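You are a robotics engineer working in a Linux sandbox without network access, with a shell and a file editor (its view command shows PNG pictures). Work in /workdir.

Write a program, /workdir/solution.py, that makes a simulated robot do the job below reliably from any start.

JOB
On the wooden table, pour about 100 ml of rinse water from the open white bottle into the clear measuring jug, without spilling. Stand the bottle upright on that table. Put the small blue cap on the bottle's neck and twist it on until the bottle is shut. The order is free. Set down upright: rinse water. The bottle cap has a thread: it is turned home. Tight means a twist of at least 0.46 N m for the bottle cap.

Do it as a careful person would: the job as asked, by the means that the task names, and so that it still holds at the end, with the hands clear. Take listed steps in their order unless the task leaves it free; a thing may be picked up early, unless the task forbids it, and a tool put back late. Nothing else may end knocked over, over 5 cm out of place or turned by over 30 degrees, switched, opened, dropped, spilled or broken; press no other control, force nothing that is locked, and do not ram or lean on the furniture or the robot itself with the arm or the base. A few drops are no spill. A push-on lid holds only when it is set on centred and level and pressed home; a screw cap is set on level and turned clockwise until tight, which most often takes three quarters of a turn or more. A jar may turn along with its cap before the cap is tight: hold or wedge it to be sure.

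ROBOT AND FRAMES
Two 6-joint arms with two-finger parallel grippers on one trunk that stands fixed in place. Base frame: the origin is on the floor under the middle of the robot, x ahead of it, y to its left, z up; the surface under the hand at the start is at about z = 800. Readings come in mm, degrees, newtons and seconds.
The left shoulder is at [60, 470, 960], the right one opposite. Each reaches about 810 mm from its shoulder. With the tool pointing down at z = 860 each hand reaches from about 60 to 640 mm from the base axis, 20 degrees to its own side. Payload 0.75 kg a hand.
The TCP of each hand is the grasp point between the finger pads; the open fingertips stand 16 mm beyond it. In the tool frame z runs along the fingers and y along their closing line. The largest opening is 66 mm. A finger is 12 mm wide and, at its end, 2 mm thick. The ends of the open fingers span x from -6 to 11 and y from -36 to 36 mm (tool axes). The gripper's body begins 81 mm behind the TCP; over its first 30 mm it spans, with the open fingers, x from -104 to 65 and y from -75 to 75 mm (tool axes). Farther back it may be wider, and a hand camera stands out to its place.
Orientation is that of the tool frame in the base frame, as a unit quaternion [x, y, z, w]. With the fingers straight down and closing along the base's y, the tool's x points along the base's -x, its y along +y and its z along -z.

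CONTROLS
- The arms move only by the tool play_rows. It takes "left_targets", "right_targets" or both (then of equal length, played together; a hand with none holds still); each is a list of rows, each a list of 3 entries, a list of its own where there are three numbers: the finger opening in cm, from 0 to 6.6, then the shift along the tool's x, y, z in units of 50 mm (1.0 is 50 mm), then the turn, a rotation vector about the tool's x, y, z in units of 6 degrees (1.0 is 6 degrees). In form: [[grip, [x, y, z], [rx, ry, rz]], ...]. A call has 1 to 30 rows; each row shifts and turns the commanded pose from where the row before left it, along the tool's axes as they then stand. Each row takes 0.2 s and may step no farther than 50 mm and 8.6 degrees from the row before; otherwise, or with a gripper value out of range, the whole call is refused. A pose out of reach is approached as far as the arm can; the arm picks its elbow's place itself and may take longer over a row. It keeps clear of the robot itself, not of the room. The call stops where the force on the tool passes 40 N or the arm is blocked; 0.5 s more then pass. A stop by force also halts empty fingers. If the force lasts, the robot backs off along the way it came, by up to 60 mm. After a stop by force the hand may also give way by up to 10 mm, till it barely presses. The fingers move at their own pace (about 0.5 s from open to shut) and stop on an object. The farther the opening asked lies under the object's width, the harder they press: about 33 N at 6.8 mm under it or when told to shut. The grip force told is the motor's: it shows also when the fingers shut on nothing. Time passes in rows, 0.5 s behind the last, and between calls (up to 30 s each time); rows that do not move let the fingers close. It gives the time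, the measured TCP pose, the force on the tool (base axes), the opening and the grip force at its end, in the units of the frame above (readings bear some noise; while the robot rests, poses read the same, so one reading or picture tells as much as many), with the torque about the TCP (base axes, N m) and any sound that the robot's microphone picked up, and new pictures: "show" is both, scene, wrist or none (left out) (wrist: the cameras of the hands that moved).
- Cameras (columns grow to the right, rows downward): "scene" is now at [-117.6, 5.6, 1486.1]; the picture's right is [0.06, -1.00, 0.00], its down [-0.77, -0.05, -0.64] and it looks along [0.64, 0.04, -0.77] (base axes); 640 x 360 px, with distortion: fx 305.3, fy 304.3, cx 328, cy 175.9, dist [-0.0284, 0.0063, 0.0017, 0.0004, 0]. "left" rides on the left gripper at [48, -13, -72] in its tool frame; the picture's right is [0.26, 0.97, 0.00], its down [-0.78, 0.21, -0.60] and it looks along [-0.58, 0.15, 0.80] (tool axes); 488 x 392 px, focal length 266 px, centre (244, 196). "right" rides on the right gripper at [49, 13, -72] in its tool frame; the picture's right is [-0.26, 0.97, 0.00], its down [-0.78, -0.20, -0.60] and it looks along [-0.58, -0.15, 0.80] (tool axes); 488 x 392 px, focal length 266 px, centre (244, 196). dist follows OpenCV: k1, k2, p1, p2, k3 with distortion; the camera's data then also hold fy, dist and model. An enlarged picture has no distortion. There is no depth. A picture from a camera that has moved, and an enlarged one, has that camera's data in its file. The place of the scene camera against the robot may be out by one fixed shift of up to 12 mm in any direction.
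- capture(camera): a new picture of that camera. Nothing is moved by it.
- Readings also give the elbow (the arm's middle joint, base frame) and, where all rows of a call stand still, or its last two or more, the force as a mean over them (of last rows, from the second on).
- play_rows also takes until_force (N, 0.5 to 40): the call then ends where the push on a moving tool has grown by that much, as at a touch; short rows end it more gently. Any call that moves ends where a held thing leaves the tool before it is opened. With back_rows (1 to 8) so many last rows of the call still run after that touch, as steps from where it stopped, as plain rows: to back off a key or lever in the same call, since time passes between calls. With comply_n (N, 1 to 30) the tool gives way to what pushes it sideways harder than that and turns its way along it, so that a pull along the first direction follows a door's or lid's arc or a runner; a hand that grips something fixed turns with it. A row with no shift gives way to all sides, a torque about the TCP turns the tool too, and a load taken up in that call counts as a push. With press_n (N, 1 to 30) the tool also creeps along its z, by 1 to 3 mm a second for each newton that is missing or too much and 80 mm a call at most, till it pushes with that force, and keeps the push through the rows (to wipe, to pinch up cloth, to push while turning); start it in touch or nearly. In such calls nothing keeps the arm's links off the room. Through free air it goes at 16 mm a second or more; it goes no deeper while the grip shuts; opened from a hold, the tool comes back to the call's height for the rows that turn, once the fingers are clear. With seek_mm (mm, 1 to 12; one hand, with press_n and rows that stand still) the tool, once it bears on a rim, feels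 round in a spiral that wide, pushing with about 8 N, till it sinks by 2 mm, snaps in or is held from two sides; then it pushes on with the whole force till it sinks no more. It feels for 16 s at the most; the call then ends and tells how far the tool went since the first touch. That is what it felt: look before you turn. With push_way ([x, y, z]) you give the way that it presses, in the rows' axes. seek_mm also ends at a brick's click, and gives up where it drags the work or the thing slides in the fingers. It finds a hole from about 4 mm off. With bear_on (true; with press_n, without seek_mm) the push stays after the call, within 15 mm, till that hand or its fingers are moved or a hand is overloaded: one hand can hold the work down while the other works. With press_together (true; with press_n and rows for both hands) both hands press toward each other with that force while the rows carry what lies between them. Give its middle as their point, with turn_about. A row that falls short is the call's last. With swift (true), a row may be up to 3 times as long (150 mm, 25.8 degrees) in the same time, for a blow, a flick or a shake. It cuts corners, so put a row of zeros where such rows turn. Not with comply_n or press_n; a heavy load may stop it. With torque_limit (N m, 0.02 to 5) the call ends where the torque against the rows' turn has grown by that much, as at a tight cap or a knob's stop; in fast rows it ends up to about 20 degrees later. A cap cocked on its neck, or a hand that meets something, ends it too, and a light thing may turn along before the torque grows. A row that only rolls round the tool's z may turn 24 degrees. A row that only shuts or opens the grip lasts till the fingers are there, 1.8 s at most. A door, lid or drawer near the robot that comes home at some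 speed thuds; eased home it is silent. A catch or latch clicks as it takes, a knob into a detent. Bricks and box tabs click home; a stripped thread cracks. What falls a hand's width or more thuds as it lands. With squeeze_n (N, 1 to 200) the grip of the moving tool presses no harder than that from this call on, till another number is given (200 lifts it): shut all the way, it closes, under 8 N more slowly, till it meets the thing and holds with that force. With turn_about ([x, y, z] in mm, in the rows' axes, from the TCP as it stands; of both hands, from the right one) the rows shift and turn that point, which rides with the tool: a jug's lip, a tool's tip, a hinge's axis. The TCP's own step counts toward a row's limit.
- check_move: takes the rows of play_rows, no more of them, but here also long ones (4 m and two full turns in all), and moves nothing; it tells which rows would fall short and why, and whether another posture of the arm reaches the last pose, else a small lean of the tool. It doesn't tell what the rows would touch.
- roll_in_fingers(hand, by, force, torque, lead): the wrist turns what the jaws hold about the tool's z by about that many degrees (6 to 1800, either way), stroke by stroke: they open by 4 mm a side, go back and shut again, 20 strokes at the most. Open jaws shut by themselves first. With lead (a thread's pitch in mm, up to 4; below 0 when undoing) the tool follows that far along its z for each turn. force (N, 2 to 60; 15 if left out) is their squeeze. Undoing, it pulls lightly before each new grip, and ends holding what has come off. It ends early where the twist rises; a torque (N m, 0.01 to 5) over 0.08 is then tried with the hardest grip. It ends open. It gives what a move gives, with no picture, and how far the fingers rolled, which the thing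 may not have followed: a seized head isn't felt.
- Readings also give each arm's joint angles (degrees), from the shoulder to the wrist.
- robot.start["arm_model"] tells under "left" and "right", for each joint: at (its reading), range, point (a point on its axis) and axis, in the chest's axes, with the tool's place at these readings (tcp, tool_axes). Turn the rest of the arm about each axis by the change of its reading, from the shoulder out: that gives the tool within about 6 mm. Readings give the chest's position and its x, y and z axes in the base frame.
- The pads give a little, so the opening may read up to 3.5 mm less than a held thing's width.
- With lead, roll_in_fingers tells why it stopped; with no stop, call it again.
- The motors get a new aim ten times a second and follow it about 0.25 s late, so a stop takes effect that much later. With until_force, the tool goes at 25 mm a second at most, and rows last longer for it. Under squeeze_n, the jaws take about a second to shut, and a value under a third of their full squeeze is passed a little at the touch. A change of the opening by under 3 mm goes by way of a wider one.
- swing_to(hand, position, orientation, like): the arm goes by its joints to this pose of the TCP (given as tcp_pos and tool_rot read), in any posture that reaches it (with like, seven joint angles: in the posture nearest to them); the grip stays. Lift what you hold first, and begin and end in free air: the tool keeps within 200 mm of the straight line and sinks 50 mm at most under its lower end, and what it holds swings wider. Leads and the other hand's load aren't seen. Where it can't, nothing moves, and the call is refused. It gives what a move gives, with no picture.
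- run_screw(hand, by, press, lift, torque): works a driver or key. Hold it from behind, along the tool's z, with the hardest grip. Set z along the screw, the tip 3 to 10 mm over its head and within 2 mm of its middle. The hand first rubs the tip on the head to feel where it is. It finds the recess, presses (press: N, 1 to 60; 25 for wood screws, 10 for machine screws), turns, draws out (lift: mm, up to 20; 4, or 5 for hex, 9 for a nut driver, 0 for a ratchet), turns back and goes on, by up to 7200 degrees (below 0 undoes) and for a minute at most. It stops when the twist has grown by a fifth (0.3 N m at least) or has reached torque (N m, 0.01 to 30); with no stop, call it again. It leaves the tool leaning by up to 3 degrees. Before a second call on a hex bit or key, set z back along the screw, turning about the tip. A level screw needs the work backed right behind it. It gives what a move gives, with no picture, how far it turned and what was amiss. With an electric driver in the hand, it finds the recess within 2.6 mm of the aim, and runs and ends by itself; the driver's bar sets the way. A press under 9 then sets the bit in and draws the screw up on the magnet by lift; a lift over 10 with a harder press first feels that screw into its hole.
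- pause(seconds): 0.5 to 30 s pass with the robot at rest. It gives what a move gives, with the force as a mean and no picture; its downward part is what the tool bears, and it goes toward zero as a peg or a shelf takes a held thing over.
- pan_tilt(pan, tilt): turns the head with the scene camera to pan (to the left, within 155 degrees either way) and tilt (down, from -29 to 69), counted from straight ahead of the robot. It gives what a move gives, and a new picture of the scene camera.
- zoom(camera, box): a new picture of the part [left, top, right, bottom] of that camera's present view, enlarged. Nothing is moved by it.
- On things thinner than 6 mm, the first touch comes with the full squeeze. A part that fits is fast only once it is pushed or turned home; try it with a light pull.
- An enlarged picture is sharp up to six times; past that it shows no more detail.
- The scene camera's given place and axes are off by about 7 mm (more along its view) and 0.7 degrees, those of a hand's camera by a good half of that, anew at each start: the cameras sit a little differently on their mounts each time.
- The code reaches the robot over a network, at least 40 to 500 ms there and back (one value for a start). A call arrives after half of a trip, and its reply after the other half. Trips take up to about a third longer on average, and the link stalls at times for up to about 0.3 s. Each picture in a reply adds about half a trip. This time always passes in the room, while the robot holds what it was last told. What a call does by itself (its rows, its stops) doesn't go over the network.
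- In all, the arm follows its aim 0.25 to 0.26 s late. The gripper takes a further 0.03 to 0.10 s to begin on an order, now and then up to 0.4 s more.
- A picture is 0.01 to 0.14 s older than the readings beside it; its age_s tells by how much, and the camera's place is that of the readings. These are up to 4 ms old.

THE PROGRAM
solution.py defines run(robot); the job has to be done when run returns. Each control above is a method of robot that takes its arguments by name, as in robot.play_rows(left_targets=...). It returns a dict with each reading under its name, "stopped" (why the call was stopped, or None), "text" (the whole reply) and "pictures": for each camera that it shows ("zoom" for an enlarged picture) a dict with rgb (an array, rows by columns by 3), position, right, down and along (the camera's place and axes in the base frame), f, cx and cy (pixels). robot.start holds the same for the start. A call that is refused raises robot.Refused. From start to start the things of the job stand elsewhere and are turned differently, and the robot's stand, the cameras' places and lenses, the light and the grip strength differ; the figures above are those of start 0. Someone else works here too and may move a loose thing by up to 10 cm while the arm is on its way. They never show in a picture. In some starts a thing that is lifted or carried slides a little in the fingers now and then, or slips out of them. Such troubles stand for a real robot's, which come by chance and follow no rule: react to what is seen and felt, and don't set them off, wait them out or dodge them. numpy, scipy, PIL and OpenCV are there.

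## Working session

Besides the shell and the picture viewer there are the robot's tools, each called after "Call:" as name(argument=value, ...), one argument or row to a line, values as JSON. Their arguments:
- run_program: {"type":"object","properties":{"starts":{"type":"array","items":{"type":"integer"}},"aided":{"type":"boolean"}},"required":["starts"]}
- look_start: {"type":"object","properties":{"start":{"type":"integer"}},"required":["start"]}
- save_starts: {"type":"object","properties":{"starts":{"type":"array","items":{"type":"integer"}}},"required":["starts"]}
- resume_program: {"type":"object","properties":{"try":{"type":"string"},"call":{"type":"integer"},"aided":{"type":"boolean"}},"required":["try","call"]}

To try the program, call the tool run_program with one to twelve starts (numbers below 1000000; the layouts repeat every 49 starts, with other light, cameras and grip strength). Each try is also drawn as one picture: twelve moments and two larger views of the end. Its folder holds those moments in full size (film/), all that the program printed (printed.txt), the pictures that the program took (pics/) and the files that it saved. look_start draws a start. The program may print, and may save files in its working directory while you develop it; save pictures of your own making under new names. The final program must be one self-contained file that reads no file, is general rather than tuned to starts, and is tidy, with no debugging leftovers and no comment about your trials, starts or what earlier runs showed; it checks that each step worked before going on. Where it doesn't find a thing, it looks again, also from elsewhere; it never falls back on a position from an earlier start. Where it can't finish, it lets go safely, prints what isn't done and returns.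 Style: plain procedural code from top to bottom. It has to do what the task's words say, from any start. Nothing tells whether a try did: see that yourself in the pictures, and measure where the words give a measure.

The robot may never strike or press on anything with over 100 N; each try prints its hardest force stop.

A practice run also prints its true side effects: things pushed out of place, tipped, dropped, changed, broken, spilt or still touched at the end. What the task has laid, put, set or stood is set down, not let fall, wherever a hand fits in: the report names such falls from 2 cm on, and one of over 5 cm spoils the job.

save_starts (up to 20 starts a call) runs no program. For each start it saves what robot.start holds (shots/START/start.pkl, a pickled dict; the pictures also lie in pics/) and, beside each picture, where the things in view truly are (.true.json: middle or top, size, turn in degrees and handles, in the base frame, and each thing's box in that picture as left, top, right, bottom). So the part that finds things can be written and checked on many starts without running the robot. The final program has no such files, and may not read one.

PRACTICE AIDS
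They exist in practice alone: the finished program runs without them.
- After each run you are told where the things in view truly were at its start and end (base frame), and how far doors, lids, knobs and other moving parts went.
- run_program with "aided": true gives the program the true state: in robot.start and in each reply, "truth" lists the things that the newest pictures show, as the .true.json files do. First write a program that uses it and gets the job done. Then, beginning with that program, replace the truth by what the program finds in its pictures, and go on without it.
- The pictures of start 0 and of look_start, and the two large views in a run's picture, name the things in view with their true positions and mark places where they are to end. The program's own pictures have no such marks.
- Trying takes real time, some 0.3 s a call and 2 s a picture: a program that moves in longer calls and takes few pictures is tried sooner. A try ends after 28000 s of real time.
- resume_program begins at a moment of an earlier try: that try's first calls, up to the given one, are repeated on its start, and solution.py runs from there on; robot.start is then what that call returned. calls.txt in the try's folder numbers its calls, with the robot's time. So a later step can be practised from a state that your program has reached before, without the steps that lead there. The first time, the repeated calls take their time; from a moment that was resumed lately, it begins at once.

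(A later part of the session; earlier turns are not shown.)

```bash
cd /workdir; ls dev runs; wc -l dev/p*.py
```

```text
dev:
build.sh
chk.py
e1.py
e10.py
e11.py
e12.py
e13.py
e14.py
e15.py
e16.py
e17.py
e2.py
e20.py
e21.py
e22.py
e3.py
e4.py
e5.py
e6.py
e7.py
e8.py
e9.py
ex.sh
fit.py
lay.py
lib0.py
lib1.py
m.png
m0.png
m1.png
mock.py
mont.py
notips.pkl
old
ortho.py
p1_core.py
p2_view.py
p3_shapes.py
p4_room.py
p5_calib.py
p6_find.py
p7_plan.py
p8_pour.py
p9_cap.py
prof.py
reg.py
t1.py
t10.py
t11.py
t12.py
t13.py
t14.py
t15.py
t16.py
t17.py
t18.py
t19.py
t2.py
t20.py
t21.py
t22.py
t23.py
t24.py
t25.py
t3.py
t30.py
t31.py
t4.py
t5.py
t6.py
t7.py
t8.py
t9.py
tx.py
v.py
vis.py
x_cap.py
x_common.py
x_log.py

runs:
004_start0
005_start0
006_start0
007_start0
008_start0
009_start0
010_start0
010_start1
011_start0
012_start0
013_start0
014_start0
015_start0
016_start0
017_start0
018_start0
019_start0
020_start0
021_start0
022_start0
023_start0
024_start0
025_start0
026_start0
027_start0
028_start0
028_start2
029_start12
029_start19
029_start24
029_start34
029_start36
029_start44
029_start46
029_start5
030_start1
030_start18
030_start2
030_start24
030_start3
030_start34
031_start18
032_start3
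033_start3
  258 dev/p1_core.py
  173 dev/p2_view.py
  130 dev/p3_shapes.py
  123 dev/p4_room.py
  169 dev/p5_calib.py
  114 dev/p6_find.py
  132 dev/p7_plan.py
  227 dev/p8_pour.py
  250 dev/p9_cap.py
   19 dev/prof.py
 1595 total
```

```bash
cd /workdir/dev; cat p1_*.py p2_*.py
```

```text
"""Pour about 100 ml from the bottle into the jug, stand the bottle up and screw its cap on.

Lengths are in mm and angles in degrees, in the robot's base frame unless said otherwise.
"""
from types import SimpleNamespace

import cv2
import numpy as np
from scipy.optimize import least_squares
from scipy.spatial import cKDTree
from scipy.spatial.transform import Rotation

X, Y, Z = np.eye(3)
HANDS = ("left", "right")
TABLE = 800.0


class GiveUp(Exception):
    """A step has failed for good."""


# ---------------------------------------------------------------- arm geometry

SIDE = {"left": -1.0, "right": 1.0}
SHOULDER = {"left": np.array([60.0, 470, 960]), "right": np.array([60.0, -470, 960])}
UPPER_ARM = np.array([60.0, 0, 300])
FOREARM, WRIST_TO_TCP = 300.0, 199.7
JOINT_RANGE = np.array([[-175, 175], [-104, 70], [2, 178], [-175, 175], [-105, 126], [-175, 175]])


def unit(v):
    return v / np.linalg.norm(v, axis=-1, keepdims=True)


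def turn(vector):
    """Rotation matrix of a rotation vector."""
    return cv2.Rodrigues(np.radians(np.asarray(vector, float)))[0]


def turn_of(matrix):
    """Rotation vector of a rotation matrix."""
    return np.degrees(Rotation.from_matrix(matrix).as_rotvec())


def heading(vector):
    return np.degrees(np.arctan2(vector[1], vector[0]))


def toward(yaw):
    return turn(Z * yaw)[:, 0]


def from_side(yaw, pitch=0.0, roll=0.0):
    """Tool pointing along a heading, its camera on top, then pitched down and rolled."""
    return turn(Z * yaw) @ turn(Y * (90 + pitch)) @ turn(Z * (180 + roll))


def from_above(yaw):
    return turn(Z * yaw) @ turn(Y * 180)


def chain(hand, q):
    """TCP, tool axes, elbow and wrist at the six joint angles q."""
    side = SIDE[hand]
    axes = turn(Z * side * q[0]) @ turn(Y * q[1])
    elbow = SHOULDER[hand] + axes @ UPPER_ARM
    axes = axes @ turn(Y * q[2])
    wrist = elbow + axes[:, 2] * FOREARM
    axes = axes @ turn(Z * side * q[3]) @ turn(Y * q[4]) @ turn(Z * side * q[5])
    return wrist + axes[:, 2] * WRIST_TO_TCP, axes, elbow, wrist


def forward(hand, q):
    return chain(hand, q)[:2]


def posture(hand, tcp, axes):
    """The joint angles, elbow up and wrist unflipped, that give a tool pose; None if it is out of reach."""
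    side, upper = SIDE[hand], np.linalg.norm(UPPER_ARM)
    wrist = tcp - axes[:, 2] * WRIST_TO_TCP - SHOULDER[hand]
    reach = np.linalg.norm(wrist)
    if not 50 < reach < upper + FOREARM - 1:
        return None
    rise = np.arcsin(wrist[2] / reach)
    upper_rise = rise + np.arccos((upper ** 2 + reach ** 2 - FOREARM ** 2) / (2 * upper * reach))
    fore_rise = rise - np.arccos((FOREARM ** 2 + reach ** 2 - upper ** 2) / (2 * FOREARM * reach))
    lift = 90 - np.degrees(upper_rise + np.arctan2(UPPER_ARM[0], UPPER_ARM[2]))
    bend = 90 - np.degrees(fore_rise) - lift
    rest = (turn(Z * heading(wrist)) @ turn(Y * (lift + bend))).T @ axes
    return np.array([side * heading(wrist), lift, bend, side * heading(rest[:, 2]),
                     np.degrees(np.arccos(np.clip(rest[2, 2], -1, 1))), side * heading(rest[2] * [-1, 1, 1])])


def jacobian(hand, q, point):
    """Shift (mm) and turn (degrees) of a point of the tool per degree of each joint."""
    tcp, axes = forward(hand, q)
    columns = []
    for step in np.eye(6) * 0.01:
        tcp1, axes1 = forward(hand, q + step)
        columns.append(np.r_[tcp1 - tcp + (axes1 - axes) @ point, turn_of(axes1 @ axes.T)] / 0.01)
    return np.array(columns).T


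def eased(steps):
    """Fractions from 0 to 1 that start and end softly, none of them over 1 / steps apart."""
    count = int(np.ceil(steps)) + (2 if steps > 2 else 0)
    speed = np.minimum(1.0, 0.5 * np.minimum(np.arange(count) + 1, count - np.arange(count)))
    return np.cumsum(speed) / speed.sum()


def line_path(hand, q, poses, mm=25.0, degrees=6.0):
    """Joint angles along straight moves from q through tool poses; None if the arm cannot follow them."""
    path = [q]
    for tcp, axes in poses:
        if path[-1] is None:
            return None
        tcp0, axes0 = forward(hand, path[-1])
        spin = turn_of(axes0.T @ axes)
        for t in eased(max(np.linalg.norm(tcp - tcp0) / mm, np.linalg.norm(spin) / degrees, 1)):
            q = posture(hand, tcp0 + (tcp - tcp0) * t, axes0 @ turn(spin * t))
            if q is None or np.abs(q - path[-1]).max() > 30 + degrees:
                return None
            path.append(q)
    return path


def joint_path(hand, q0, q1, mm=35.0, degrees=7.0):
    """Joint angles along a move that is straight in joint space."""
    poses = [forward(hand, q0 + (q1 - q0) * t) for t in np.linspace(0, 1, 13)]
    steps = max(max(np.linalg.norm(b[0] - a[0]) / mm, np.linalg.norm(turn_of(a[1].T @ b[1])) / degrees)
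                for a, b in zip(poses, poses[1:])) * 12
    return [q0] + [q0 + (q1 - q0) * t for t in eased(max(steps, np.abs(q1 - q0).max() / 10, 1))]


# ---------------------------------------------------------------- moving the arms

# A joint stays put while its aim lies within this many degrees of the point of balance.
STICKING = np.array([0.10, 1.0, 0.28, 0.12, 0.2, 0.2])
MOST_SAG = np.array([1.0, 3.5, 2.0, 2.5, 2.5, 3.0])


def read_joints(reply, hand):
    return np.delete(np.array(reply[hand + "_joint angles"], float), 2)


def read_pose(reply, hand):
    return np.array(reply[hand + "_tcp_pos"], float), Rotation.from_quat(reply[hand + "_tool_rot"]).as_matrix()


def new_arm(reply, hand):
    """What is kept of an arm: its calibration, its aim, where its joints sit in their friction and what it holds.

    `bottle` is a held bottle's mouth and axes, and `cap` a held cap's open side, both in the tool frame.
    """
    tcp, axes = read_pose(reply, hand)
    camera = reply["pictures"][hand]
    eye_axes = np.array([camera["right"], camera["down"], camera["along"]]).T
    return SimpleNamespace(offsets=np.zeros(6), eye=axes.T @ (camera["position"] - tcp),
                           eye_axes=turn(turn_of(axes.T @ eye_axes)), aim=(tcp, axes),
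                           sag=np.zeros(6), slack=np.zeros(6), grip=6.6, bottle=None, cap=None)


def joints(job, hand):
    """True joint angles."""
    return read_joints(job.now, hand) + job.arms[hand].offsets


def true_pose(hand, read_q, read_tcp, offsets):
    """True tool pose; the TCP's reading is finer than those of the joints."""
    tcp, axes = forward(hand, read_q + offsets)
    return tcp + read_tcp - forward(hand, read_q)[0], axes


def tool_pose(job, hand):
    return true_pose(hand, read_joints(job.now, hand), read_pose(job.now, hand)[0], job.arms[hand].offsets)


def opening(job, hand):
    return job.now[hand + "_opening"]


def play(job, hand, aims, rest=1, **options):
    """Lead the arm's aim through joint angles. Returns why the robot stopped early, or None."""
    arm = job.arms[hand]
    rows = []
    for q in aims:
        tcp, axes = forward(hand, q)
        spin = turn_of(arm.aim[1].T @ axes)
        shift = tcp - arm.aim[0]
        parts = int(max(np.linalg.norm(shift) / 48, np.linalg.norm(spin) / 8.4)) + 1
        for part in range(parts):
            step = (arm.aim[1] @ turn(spin * part / parts)).T @ shift / parts
            rows.append([arm.grip, (step / 50).tolist(), (spin / parts / 6).tolist()])
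        arm.aim = (tcp, axes)
    rows += [[arm.grip, [0, 0, 0], [0, 0, 0]]] * rest
    for first in range(0, len(rows), 30):
        job.now = job.robot.play_rows(**{hand + "_targets": rows[first:first + 30]}, **options)
        if job.now["stopped"]:
            log('STOPPED', hand, job.now["stopped"][:90], job.now["clock"], job.now[hand + '_contact_force'], read_joints(job.now, hand))
            arm.aim, arm.slack = read_pose(job.now, hand), np.zeros(6)
            return job.now["stopped"]
    return None


def follow(job, hand, path, slack=None, free=True, **options):
    """Move along true joint angles, leading each joint by its sag and friction.

    `slack` sets the friction lead outright; a move that is not `free` may end in contact.
    """
    arm = job.arms[hand]
    aims = []
    for before, q in zip(path, path[1:]):
        arm.slack = np.clip(arm.slack + 8 * (q - before) / STICKING, -1, 1) if slack is None else slack
        aims.append(q - arm.offsets + arm.sag + arm.slack * STICKING)
    stopped = play(job, hand, aims, **options)
    if free and not stopped:
        lag = aims[-1] - read_joints(job.now, hand) - arm.slack * STICKING
        arm.sag = np.clip(lag, -MOST_SAG, MOST_SAG)
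    return stopped


def pose_error(job, hand, goal, axes, point):
    tcp, now_axes = tool_pose(job, hand)
    return np.r_[goal - tcp - now_axes @ point, turn_of(axes @ now_axes.T)]


def nudge(job, hand, error, point, fine=False, **options):
    """One small move against a pose error. A fine one leaves the elbow, which is erratic, at rest."""
    q = joints(job, hand)
    weights = np.array([1, 1, 1] + [0.7 if fine else 3.0] * 3)
    matrix = jacobian(hand, q, point) * weights[:, None]
    damping = np.diag([0.3, 0.3, 100.0 if fine else 0.5, 0.3, 0.3, 0.3])
    step = np.linalg.lstsq(np.vstack([matrix, damping]), np.r_[error * weights, np.zeros(6)], rcond=None)[0]
    step[np.linalg.norm(matrix, axis=0) * np.abs(step) < 0.2] = 0
    return follow(job, hand, [q, q + step], slack=np.sign(step), **options)


def settle(job, hand, goal, axes, within=1.5, point=np.zeros(3), tries=8):
    """Creep until a point of the tool is at the goal. Returns the distance that is left."""
    for _ in range(tries):
        error = pose_error(job, hand, goal, axes, point)
        distance, angle = np.linalg.norm(error[:3]), np.linalg.norm(error[3:])
        if distance < within and angle < 1.2:
            break
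        nudge(job, hand, error, point, fine=distance < 3 and angle < 1.0 and axes[2, 2] < -0.9)
    log('  settled', hand, _, pose_error(job, hand, goal, axes, point).round(1), job.arms[hand].sag.round(2))
    return np.linalg.norm(pose_error(job, hand, goal, axes, point)[:3])


def set_grip(job, hand, width):
    job.arms[hand].grip = width / 10
    play(job, hand, [], rest=4)


def relax(job, hand):
    """Bring the aim back to where the arm is, so that it no longer presses on anything."""
    q = joints(job, hand)
    follow(job, hand, [q, q], slack=np.zeros(6), free=False)


# ---------------------------------------------------------------- cameras and outlines

def picture_axes(picture):
    return turn(turn_of(np.array([picture["right"], picture["down"], picture["along"]]).T))


def make_view(picture, position, axes):
    """A picture together with its camera's true place and axes."""
    rgb = np.ascontiguousarray(picture["rgb"][:, :, :3])
    soft = cv2.GaussianBlur(rgb.astype(np.float32), (0, 0), 0.8)
    return SimpleNamespace(rgb=rgb, position=position, axes=axes, size=np.array(rgb.shape[1::-1]),
                           focal=np.array([picture["f"], picture.get("fy", picture["f"])], float),
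                           centre=np.array([picture["cx"], picture["cy"]], float),
                           dist=picture.get("dist"), soft=soft,
                           blue=(soft[..., 2] - soft[..., 0]) / (soft[..., 2] + soft[..., 0] + 20))


def placed(view, position, axes):
    return SimpleNamespace(**{**vars(view), "position": position, "axes": axes})


def project(view, points):
    """Pixel places of points; those behind the camera land far outside the picture."""
    local = (np.asarray(points, float) - view.position) @ view.axes
    xy = np.where(local[..., 2:] > 1, local[..., :2] / np.maximum(local[..., 2:], 1), 9.0)
    if view.dist is not None:
        k1, k2, p1, p2, _ = view.dist
        x, y = xy[..., 0], xy[..., 1]
        r2 = np.minimum(x * x + y * y, 3.0)
        xy = xy * (1 + k1 * r2 + k2 * r2 * r2)[..., None] + np.stack(
            [2 * p1 * x * y + p2 * (r2 + 2 * x * x), p1 * (r2 + 2 * y * y) + 2 * p2 * x * y], -1)
    return xy * view.focal + view.centre


def along_rays(position, rays, height):
    return position + rays * (height - position[2]) / rays[..., 2:]


def on_plane(view, pixels, height):
    """Where the rays through pixels of an undistorted view meet a level plane."""
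    xy = (np.asarray(pixels, float) - view.centre) / view.focal
    return along_rays(view.position, np.concatenate([xy, np.ones_like(xy[..., :1])], -1) @ view.axes.T, height)


def in_picture(view, pixels, border=1.0):
    return np.all((pixels > border) & (pixels < view.size - border), -1)


def sample(image, pixels):
    """Interpolated image values at a table of pixel places."""
    return cv2.remap(image, (pixels - 0.5).astype(np.float32), None, cv2.INTER_LINEAR,
                     borderMode=cv2.BORDER_REPLICATE)


def camera_pose(job, name):
    if name == "scene":
        position, axes = job.scene_pose
        return position + job.scene_error[3:], axes @ turn(job.scene_error[:3])
    tcp, axes = tool_pose(job, name)
    return tcp + axes @ job.arms[name].eye, axes @ job.arms[name].eye_axes


def lens_of(job, name):
    """A camera's whole view as it now stands, without taking a picture."""
    return placed(job.lenses[name], *camera_pose(job, name))


def look(job, name):
    """A whole picture of a camera."""
    return make_view(job.robot.capture(camera=name)["pictures"][name], *camera_pose(job, name))


def look_box(job, name, box):
    """An enlarged picture of a box of pixels."""
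    reply = job.robot.zoom(camera=name, box=[int(round(edge)) for edge in box])
    return make_view(reply["pictures"]["zoom"], *camera_pose(job, name))


def look_at(job, name, point, radius):
    """An enlarged picture of a ball round a point, or of as much of it as the camera has in view."""
    lens = lens_of(job, name)
    pixels = project(lens, point + radius * np.vstack([np.eye(3), -np.eye(3)]) @ lens.axes.T)
    share = np.clip((np.ptp(pixels, axis=0) / lens.size).max(), 1 / 6, 0.95)
    corner = np.clip(pixels.mean(0) - share * lens.size / 2, 0, (1 - share) * lens.size)
    return look_box(job, name, np.r_[corner, corner + share * lens.size])


def circles(profile, count=48):
    """Points of a round body, given as (radius, height) pairs, in its own frame."""
    angles = np.linspace(0, 2 * np.pi, count, endpoint=False)
    return np.vstack([np.c_[r * np.cos(angles), r * np.sin(angles), np.full(count, z)] for r, z in profile])


def leaning(lean):
    """Axes of a body that leans by a rotation vector about x and y."""
    return turn([lean[0], lean[1], 0])


def silhouette(view, points):
    """Indices of the points that make up the outline of a convex body."""
    return cv2.convexHull(project(view, points).astype(np.float32), returnPoints=False)[:, 0]


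def outline(view, shape, origin, axes, count=90):
    """Evenly spread points on the outline of a convex shape, and their outward normals in the picture."""
    corners = shape[silhouette(view, origin + shape @ axes.T)]
    corners = np.vstack([corners, corners[:1]])
    pixels = project(view, origin + corners @ axes.T)
    steps = np.diff(pixels, axis=0)
    run = np.r_[0, np.cumsum(np.linalg.norm(steps, axis=1) + 1e-6)]
    places = (np.arange(count) + 0.5) / count * run[-1]
    points = np.stack([np.interp(places, run, corners[:, k]) for k in range(3)], 1)
    normals = unit(steps[np.searchsorted(run, places) - 1][:, ::-1] * [1, -1] + 1e-9)
    outward = np.sum(normals * (project(view, origin + points @ axes.T) - pixels.mean(0)), 1)
    return points, normals * np.sign(outward)[:, None]


def covered(view, pixels, points, margin=2.0):
    """Which pixels lie within the outline of a convex body."""
    hull = cv2.convexHull(project(view, points).astype(np.float32))
    return np.array([cv2.pointPolygonTest(hull, (float(u), float(v)), True) > -margin for u, v in pixels], bool)


def find_edges(view, image, pixels, normals, reach, contrast):
    """Along each normal, the offset at which the image falls most steeply, and whether it does so clearly."""
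    offsets = np.arange(-np.ceil(reach) - 3, np.ceil(reach) + 4)
    places = pixels[:, None] + normals[:, None] * offsets[None, :, None]
    values = sample(image, places)
    fall = values[:, :-2] - values[:, 2:]
    best = 2 + np.argmax(fall[:, 2:-2] * (1 - 0.3 * (offsets[3:-3] / (reach + 1)) ** 2), 1)
    rows = np.arange(len(pixels))
    before, peak, after = (fall[rows, best + k] for k in (-1, 0, 1))
    shift = np.clip((after - before) / (2 * np.maximum(2 * peak - before - after, 1e-6)), -1, 1)
    clear = (values[rows, best - 1] - values[rows, best + 3] > contrast) & (peak >= np.maximum(before, after))
    return offsets[best + 1] + shift, clear & in_picture(view, places[rows, best + 1], 3)


def fit_outline(views, edges_of, start, spread, reaches):
    """Fit a pose (x, y, z and a lean about x and y) to edges in pictures.

    edges_of(view, origin, axes) lists (points, normals, image, contrast); `spread` tells how far each
    number may be from `start`; the search narrows through `reaches`, in mm.
    Returns the pose, and the share of the edge points in view that agree with it.
    """
    start, spread = np.array(start, float), np.array(spread, float)
    pose = start.copy()
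    for reach in reaches:
        origin, axes = pose[:3], leaning(pose[3:])
        matches, sought = [], 0
        for view in views:
            scale = view.focal[0] / max((origin - view.position) @ view.axes[:, 2], 30.0)
            for points, normals, image, contrast in edges_of(view, origin, axes):
                if len(points):
                    pixels = project(view, origin + points @ axes.T)
                    offsets, clear = find_edges(view, image, pixels, normals, max(reach * scale, 2), contrast)
                    found = pixels + normals * offsets[:, None]
                    matches.append((view, points[clear], normals[clear], found[clear], max(0.15 * reach * scale, 0.6)))
                    sought += in_picture(view, pixels, 3).sum()
        if sum(len(match[1]) for match in matches) < 12:
            return pose, 0.0

        def misses(x):
            return np.concatenate([np.sum((project(view, x[:3] + points @ leaning(x[3:]).T) - found) * normals, 1) / noise
                                   for view, points, normals, found, noise in matches])

        def residuals(x):
            miss = misses(x)
            return np.r_[np.sign(miss) * np.sqrt(np.log1p(miss ** 2)), (x - start) / spread]

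        pose = least_squares(residuals, pose, x_scale=np.minimum(spread, 1), max_nfev=25).x
    return pose, np.sum(np.abs(misses(pose)) < 2.0) / max(sought, 30)
```

```bash
cd /workdir/dev; cat p3_*.py p4_*.py
```

```text
# ---------------------------------------------------------------- the things in pictures

BOTTLE_HEIGHT, CAP_HEIGHT = 188.0, 16.0
# Shapes of the bottle have their origin in the middle of its mouth, that of the cap in its open side.
NECK = circles([(16, 0), (16, -14.4)])
RING = circles([(17.87 + np.cos(a), -16.7 + np.sin(a)) for a in np.radians([-90, -45, 0, 45, 90])], 72)
BAND = circles([(36, -76), (36, -91)], 72)
CAP = circles([(18.6, 0), (19, 0.4), (19, 14.5), (18.8, 15.25), (18.25, 15.8), (17.5, 16)], 72)
CAP_TOP = circles([(18.8, 15.1)], 72)
JUG_FOOT, WATER_FOOT = circles([(40, 1)], 72), circles([(47, 4.5)], 72)
JUG_FLOOR, ML_PER_MM = 3.6, 7.35
GOOD_FIT = 0.6
MAP_CELL = 2.0
MAP = np.stack(np.meshgrid(np.arange(150, 1270, MAP_CELL), np.arange(-480, 740, MAP_CELL), [TABLE],
                           indexing="ij"), -1)[:, :, 0]


def facing(view, points, origin, axes):
    """How squarely the wall of a round body faces the camera at points of it, from -1 to 1."""
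    return np.sum(unit(points * [1, 1, 0]) * unit((view.position - origin) @ axes - points), 1)


def cap_edges(view, origin, axes):
    return [(*outline(view, CAP, origin, axes), view.blue, 0.12)]


def held_cap_edges(view, origin, axes):
    """The outline, and the near edge of the top, which tells how the cap leans."""
    points, normals = outline(view, CAP_TOP, origin, axes, 60)
    near = points[:, :2] @ unit(((view.position - origin) @ axes)[:2]) > 10
    return cap_edges(view, origin, axes) + [(points[near], normals[near], view.blue, 0.03)]


def ring_edges(view, origin, axes, hidden_by=()):
    """Edges of the blue ring on the neck, without those behind the neck or behind other convex bodies."""
    points, normals = outline(view, RING, origin, axes)
    pixels = project(view, origin + points @ axes.T)
    seen = ~np.any([covered(view, pixels, body) for body in (origin + NECK @ axes.T, *hidden_by)], 0)
    return [(points[seen], normals[seen], view.blue, 0.12)]


def held_ring_edges(view, origin, axes):
    """The arc of the ring that shows between the fingers."""
    points, normals = outline(view, RING, origin, axes)
    near = facing(view, points, origin, axes) > 0.4
    return [(points[near], normals[near], view.blue, 0.08)]


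def bottle_edges(view, origin, axes):
    """The ring, and the upper and lower edges of the label's blue band."""
    edges = ring_edges(view, origin, axes)
    for circle, outward in ((BAND[:72], -1), (BAND[72:], 1)):
        points, normals = outline(view, circle, origin, axes)
        near = facing(view, points, origin, axes) > 0.15
        edges.append((points[near], normals[near] * outward, view.blue, 0.12))
    return edges


def water_edges(view, origin, axes):
    """The near edge of the water on the jug's floor."""
    points, normals = outline(view, WATER_FOOT, origin, axes, 120)
    near = facing(view, points, origin, axes) > 0.1
    return [(points[near], normals[near], view.blue, 0.05)]


def fit_jug_foot(view, place):
    """Match the thin dark ring in the jug's foot. Returns the share of it that shows, and the jug's place."""
    shade = np.log(view.soft[..., 1] + 5)
    dark = np.clip(cv2.GaussianBlur(shade, (0, 0), 2) - shade, 0, 0.03)
    for steps in (np.arange(-14, 14.1, 0.5), np.arange(-0.5, 0.51, 0.1)):
        places = place + np.stack(np.meshgrid(steps, steps, [0]), -1).reshape(-1, 3)
        pixels = project(view, places[:, None] + JUG_FOOT)
        values = sample(dark, pixels) * in_picture(view, pixels)
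        place = places[values.sum(1).argmax()]
    inside, on, outside = sample(dark, project(view, place + JUG_FOOT * np.array([0.93, 1, 1.07])[:, None, None]))
    return np.mean(on - np.maximum(inside, outside) > 0.006), place


def fit_thing(view, thing, place, wet):
    """How well a thing that stands near a place agrees with a view, from 0 to 1, and where it stands."""
    if thing == "jug" and not wet:
        return fit_jug_foot(view, place)
    edges_of, height = {"bottle": (bottle_edges, BOTTLE_HEIGHT), "cap": (cap_edges, 0), "jug": (water_edges, 0)}[thing]
    pose, share = fit_outline([view], edges_of, [*place[:2], TABLE + height, 0, 0], [30, 30, 0.05, 0.05, 0.05],
                              (10, 5, 2, 1))
    if thing == "jug" and share < GOOD_FIT:
        return fit_jug_foot(view, place)
    return share, np.r_[pose[:2], TABLE]


def overhead(view, image):
    """An image of a view laid out on the table, and where it has that in sight."""
    pixels = project(view, MAP)
    return sample(image, pixels), in_picture(view, pixels, 2)


def jug_guesses(view):
    """Middles of the discs on the table that are a little bluer than the wood round them."""
    blue, seen = overhead(view, view.blue)
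    score = np.zeros(blue.shape)
    for way in circles([(1 / MAP_CELL, 0)], 24)[:, :2]:
        (inner, _), (outer, in_sight) = ([np.roll(layer, -np.round(way * radius).astype(int), (0, 1))
                                          for layer in (blue, seen)] for radius in (43, 55))
        score += np.clip(inner - outer, -0.03, 0.03) * in_sight * seen / 24
    peaks = (score > 0.012) & (score == cv2.dilate(score, np.ones((25, 25))))
    return MAP[peaks][np.argsort(-score[peaks])]


def blue_guesses(view, thing):
    """Places at which the strongly blue blobs of a view would put the cap or the bottle."""
    _, _, stats, middles = cv2.connectedComponentsWithStats((view.blue > 0.2).astype(np.uint8))
    height, back, size = {"cap": (10, 0, 34), "bottle": (104, 26, 27)}[thing]
    places = on_plane(view, middles[1:] + 0.5, TABLE + height)
    away = places - view.position
    sizes = np.sqrt(stats[1:, cv2.CC_STAT_AREA]) * (away @ view.axes[:, 2]) / view.focal[0]
    places = places + unit(away * [1, 1, 0]) * back - Z * height
    return [places[k] for k in np.argsort(np.abs(sizes - size)) if 0.4 < sizes[k] / size < 1.7]


def water_in(view, jug):
    """Millilitres in the jug, from where the bluish water ends at the far wall, and the contrast of that edge."""
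    levels = np.arange(0, 45, 0.1)[:, None]
    far = np.radians(heading(jug - view.position) + np.linspace(-55, 55, 45))
    radii = 47.7 + 0.077 * levels
    points = jug + np.stack([radii * np.cos(far), radii * np.sin(far), levels + 0 * far], -1)
    blue = sample(view.blue, project(view, points))
    fall = np.percentile(blue[:-16] - blue[16:], [30, 40, 50, 60, 70], 1).mean(0)
    return (levels[8 + fall.argmax(), 0] - JUG_FLOOR) * ML_PER_MM, fall.max()


# ---------------------------------------------------------------- room to move

# Balls (x, y, z, radius) that wrap the gripper, in the tool frame; a finger's y counts from its pad.
FINGER_BALLS = np.array([[2, 1, 9, 8], [2, 5, -12, 11], [0, 11, -38, 17], [0, 17, -64, 24]], float)
HAND_BALLS = np.array([[0, -49, -102, 31], [0, 0, -102, 31], [0, 49, -102, 31], [42, 0, -88, 28],
                       [-45, 0, -105, 30], [-76, 0, -110, 35], [0, 0, -150, 42], [0, 0, -200, 45]], float)
CARRIED_BOTTLE = circles([(36, -188), (36, -150), (36, -110), (36, -64), (16, -24), (16, 0)], 10)
# Upright cylinders (radius, height) that wrap each thing, the jug whichever way its handle points.
WRAPS = {"jug": [(99, 134), (82, 145)], "bottle": [(37, 140), (20, 196)], "cap": [(20, 25)]}
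ROOF = [(800, 0, 620, TABLE + BOTTLE_HEIGHT + 12)]
PARKED = np.array([0.0, -12, 80, 0, 100, 0])
WIDE_OPEN = 66.0


def other(hand):
    return HANDS[hand == "left"]


def distance(a, b):
    return np.linalg.norm(a[:2] - b[:2])


def arm_balls(hand, q, width=WIDE_OPEN):
    tcp, axes, elbow, wrist = chain(hand, q)
    finger = FINGER_BALLS + [0, width / 2, 0, 0]
    tool = np.vstack([finger, finger * [1, -1, 1, 1], HAND_BALLS])
    links = [np.r_[wrist + (elbow - wrist) * t, 42] for t in (0.2, 0.4, 0.6, 0.8, 1)]
    links += [np.r_[elbow + (SHOULDER[hand] - elbow) * t, 52] for t in (0.25, 0.5, 0.75)]
    return np.vstack([np.c_[tcp + tool[:, :3] @ axes.T, tool[:, 3]], links])


def other_balls(job, hand):
    return arm_balls(other(hand), joints(job, other(hand)))


def carried_balls(hand, q, load):
    """Points on a held bottle; `load` is its mouth and its axes in the tool frame."""
    tcp, axes = forward(hand, q)
    return np.c_[tcp + (load[0] + CARRIED_BOTTLE @ load[1].T) @ axes.T, np.ones(len(CARRIED_BOTTLE))]


def posts_but(places, left_out):
    """Upright cylinders (x, y, radius, top) round all things but one."""
    return [(*place[:2], radius, TABLE + height)
            for thing, place in places.items() if thing != left_out for radius, height in WRAPS[thing]]


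def gap_to_posts(balls, posts):
    gap = np.inf
    for x, y, radius, top in posts:
        beside, above = np.hypot(balls[:, 0] - x, balls[:, 1] - y) - radius, balls[:, 2] - top
        outside = np.hypot(np.maximum(beside, 0), np.maximum(above, 0)) + np.minimum(np.maximum(beside, above), 0)
        gap = min(gap, (outside - balls[:, 3]).min())
    return gap


def gap_between(balls, others):
    return (np.linalg.norm(balls[:, None, :3] - others[None, :, :3], axis=2) - balls[:, 3:] - others[:, 3]).min()


def coarse_path(hand, poses):
    return line_path(hand, posture(hand, *poses[0]), poses[1:], 70, 18)


def ease(job, hand, poses, posts, load=None, beside=None):
    """How easy a move through poses is: 0 at a tight gap, a joint limit, full stretch or a straight wrist, 1 at best.

    `beside` wraps the other arm, which counts as parked if it is left out.
    """
    path = coarse_path(hand, poses)
    if path is None or path[0] is None:
        return -1.0
    path = np.array(path)
    read = path - job.arms[hand].offsets
    scores = [1.0, (min((read - JOINT_RANGE[:, 0]).min(), (JOINT_RANGE[:, 1] - read).min()) - 5) / 20,
              (path[:, 4].min() - 14) / 25, (path[:, 2].min() - 30) / 25]
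    if min(scores) > 0:
        balls = np.vstack([arm_balls(hand, q, WIDE_OPEN if load is None else 32) for q in path])
        beside = arm_balls(other(hand), PARKED) if beside is None else beside
        scores += [(gap_to_posts(balls, posts) - 8) / 12, (gap_between(balls, beside) - 15) / 30,
                   (600 - np.abs(balls[:, 1]) - balls[:, 3]).min() / 20]
        if load is not None:
            scores.append((gap_to_posts(np.vstack([carried_balls(hand, q, load) for q in path]), posts) - 2) / 6)
    return min(scores)


def on_table(job, place, margin):
    return cv2.pointPolygonTest(job.table[:, :2].astype(np.float32), (float(place[0]), float(place[1])), True) > margin


def glide(job, hand, poses, mm=25.0, degrees=6.0, **options):
    """Move in straight lines through tool poses, by so many mm and degrees a row."""
    path = line_path(hand, joints(job, hand), poses, mm, degrees)
    if path is None:
        raise GiveUp(f"the {hand} arm could not reach where it had to go")
    follow(job, hand, path, **options)


def travel(job, hand, goal):
    """Swing by the joints to a posture, staying above everything that stands on the table."""
    start, lifted = joints(job, hand), np.array([0, -18.0, 0, 0, 0, 0])
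    routes = [[], [(start + goal) / 2 + lifted], [start + lifted, goal + lifted], [PARKED],
              [start + lifted, PARKED, goal + lifted]]
    paths = []
    for route in routes:
        path = [start]
        for q in route + [goal]:
            path += joint_path(hand, path[-1], q)[1:]
        balls = np.vstack([arm_balls(hand, q) for q in path[2:-2] + [goal]])
        room = min(gap_to_posts(balls, ROOF), gap_between(balls, other_balls(job, hand)) - 20)
        paths.append((min(room, 10) - len(route), path))
        if room > 10:
            break
    log('  travel', hand, goal.round(), [round(p[0]) for p in paths])
    follow(job, hand, max(paths, key=lambda pair: pair[0])[1])


def park(job, hands=HANDS):
    for hand in hands:
        if np.abs(joints(job, hand) - PARKED).max() > 10:
            travel(job, hand, PARKED)
```

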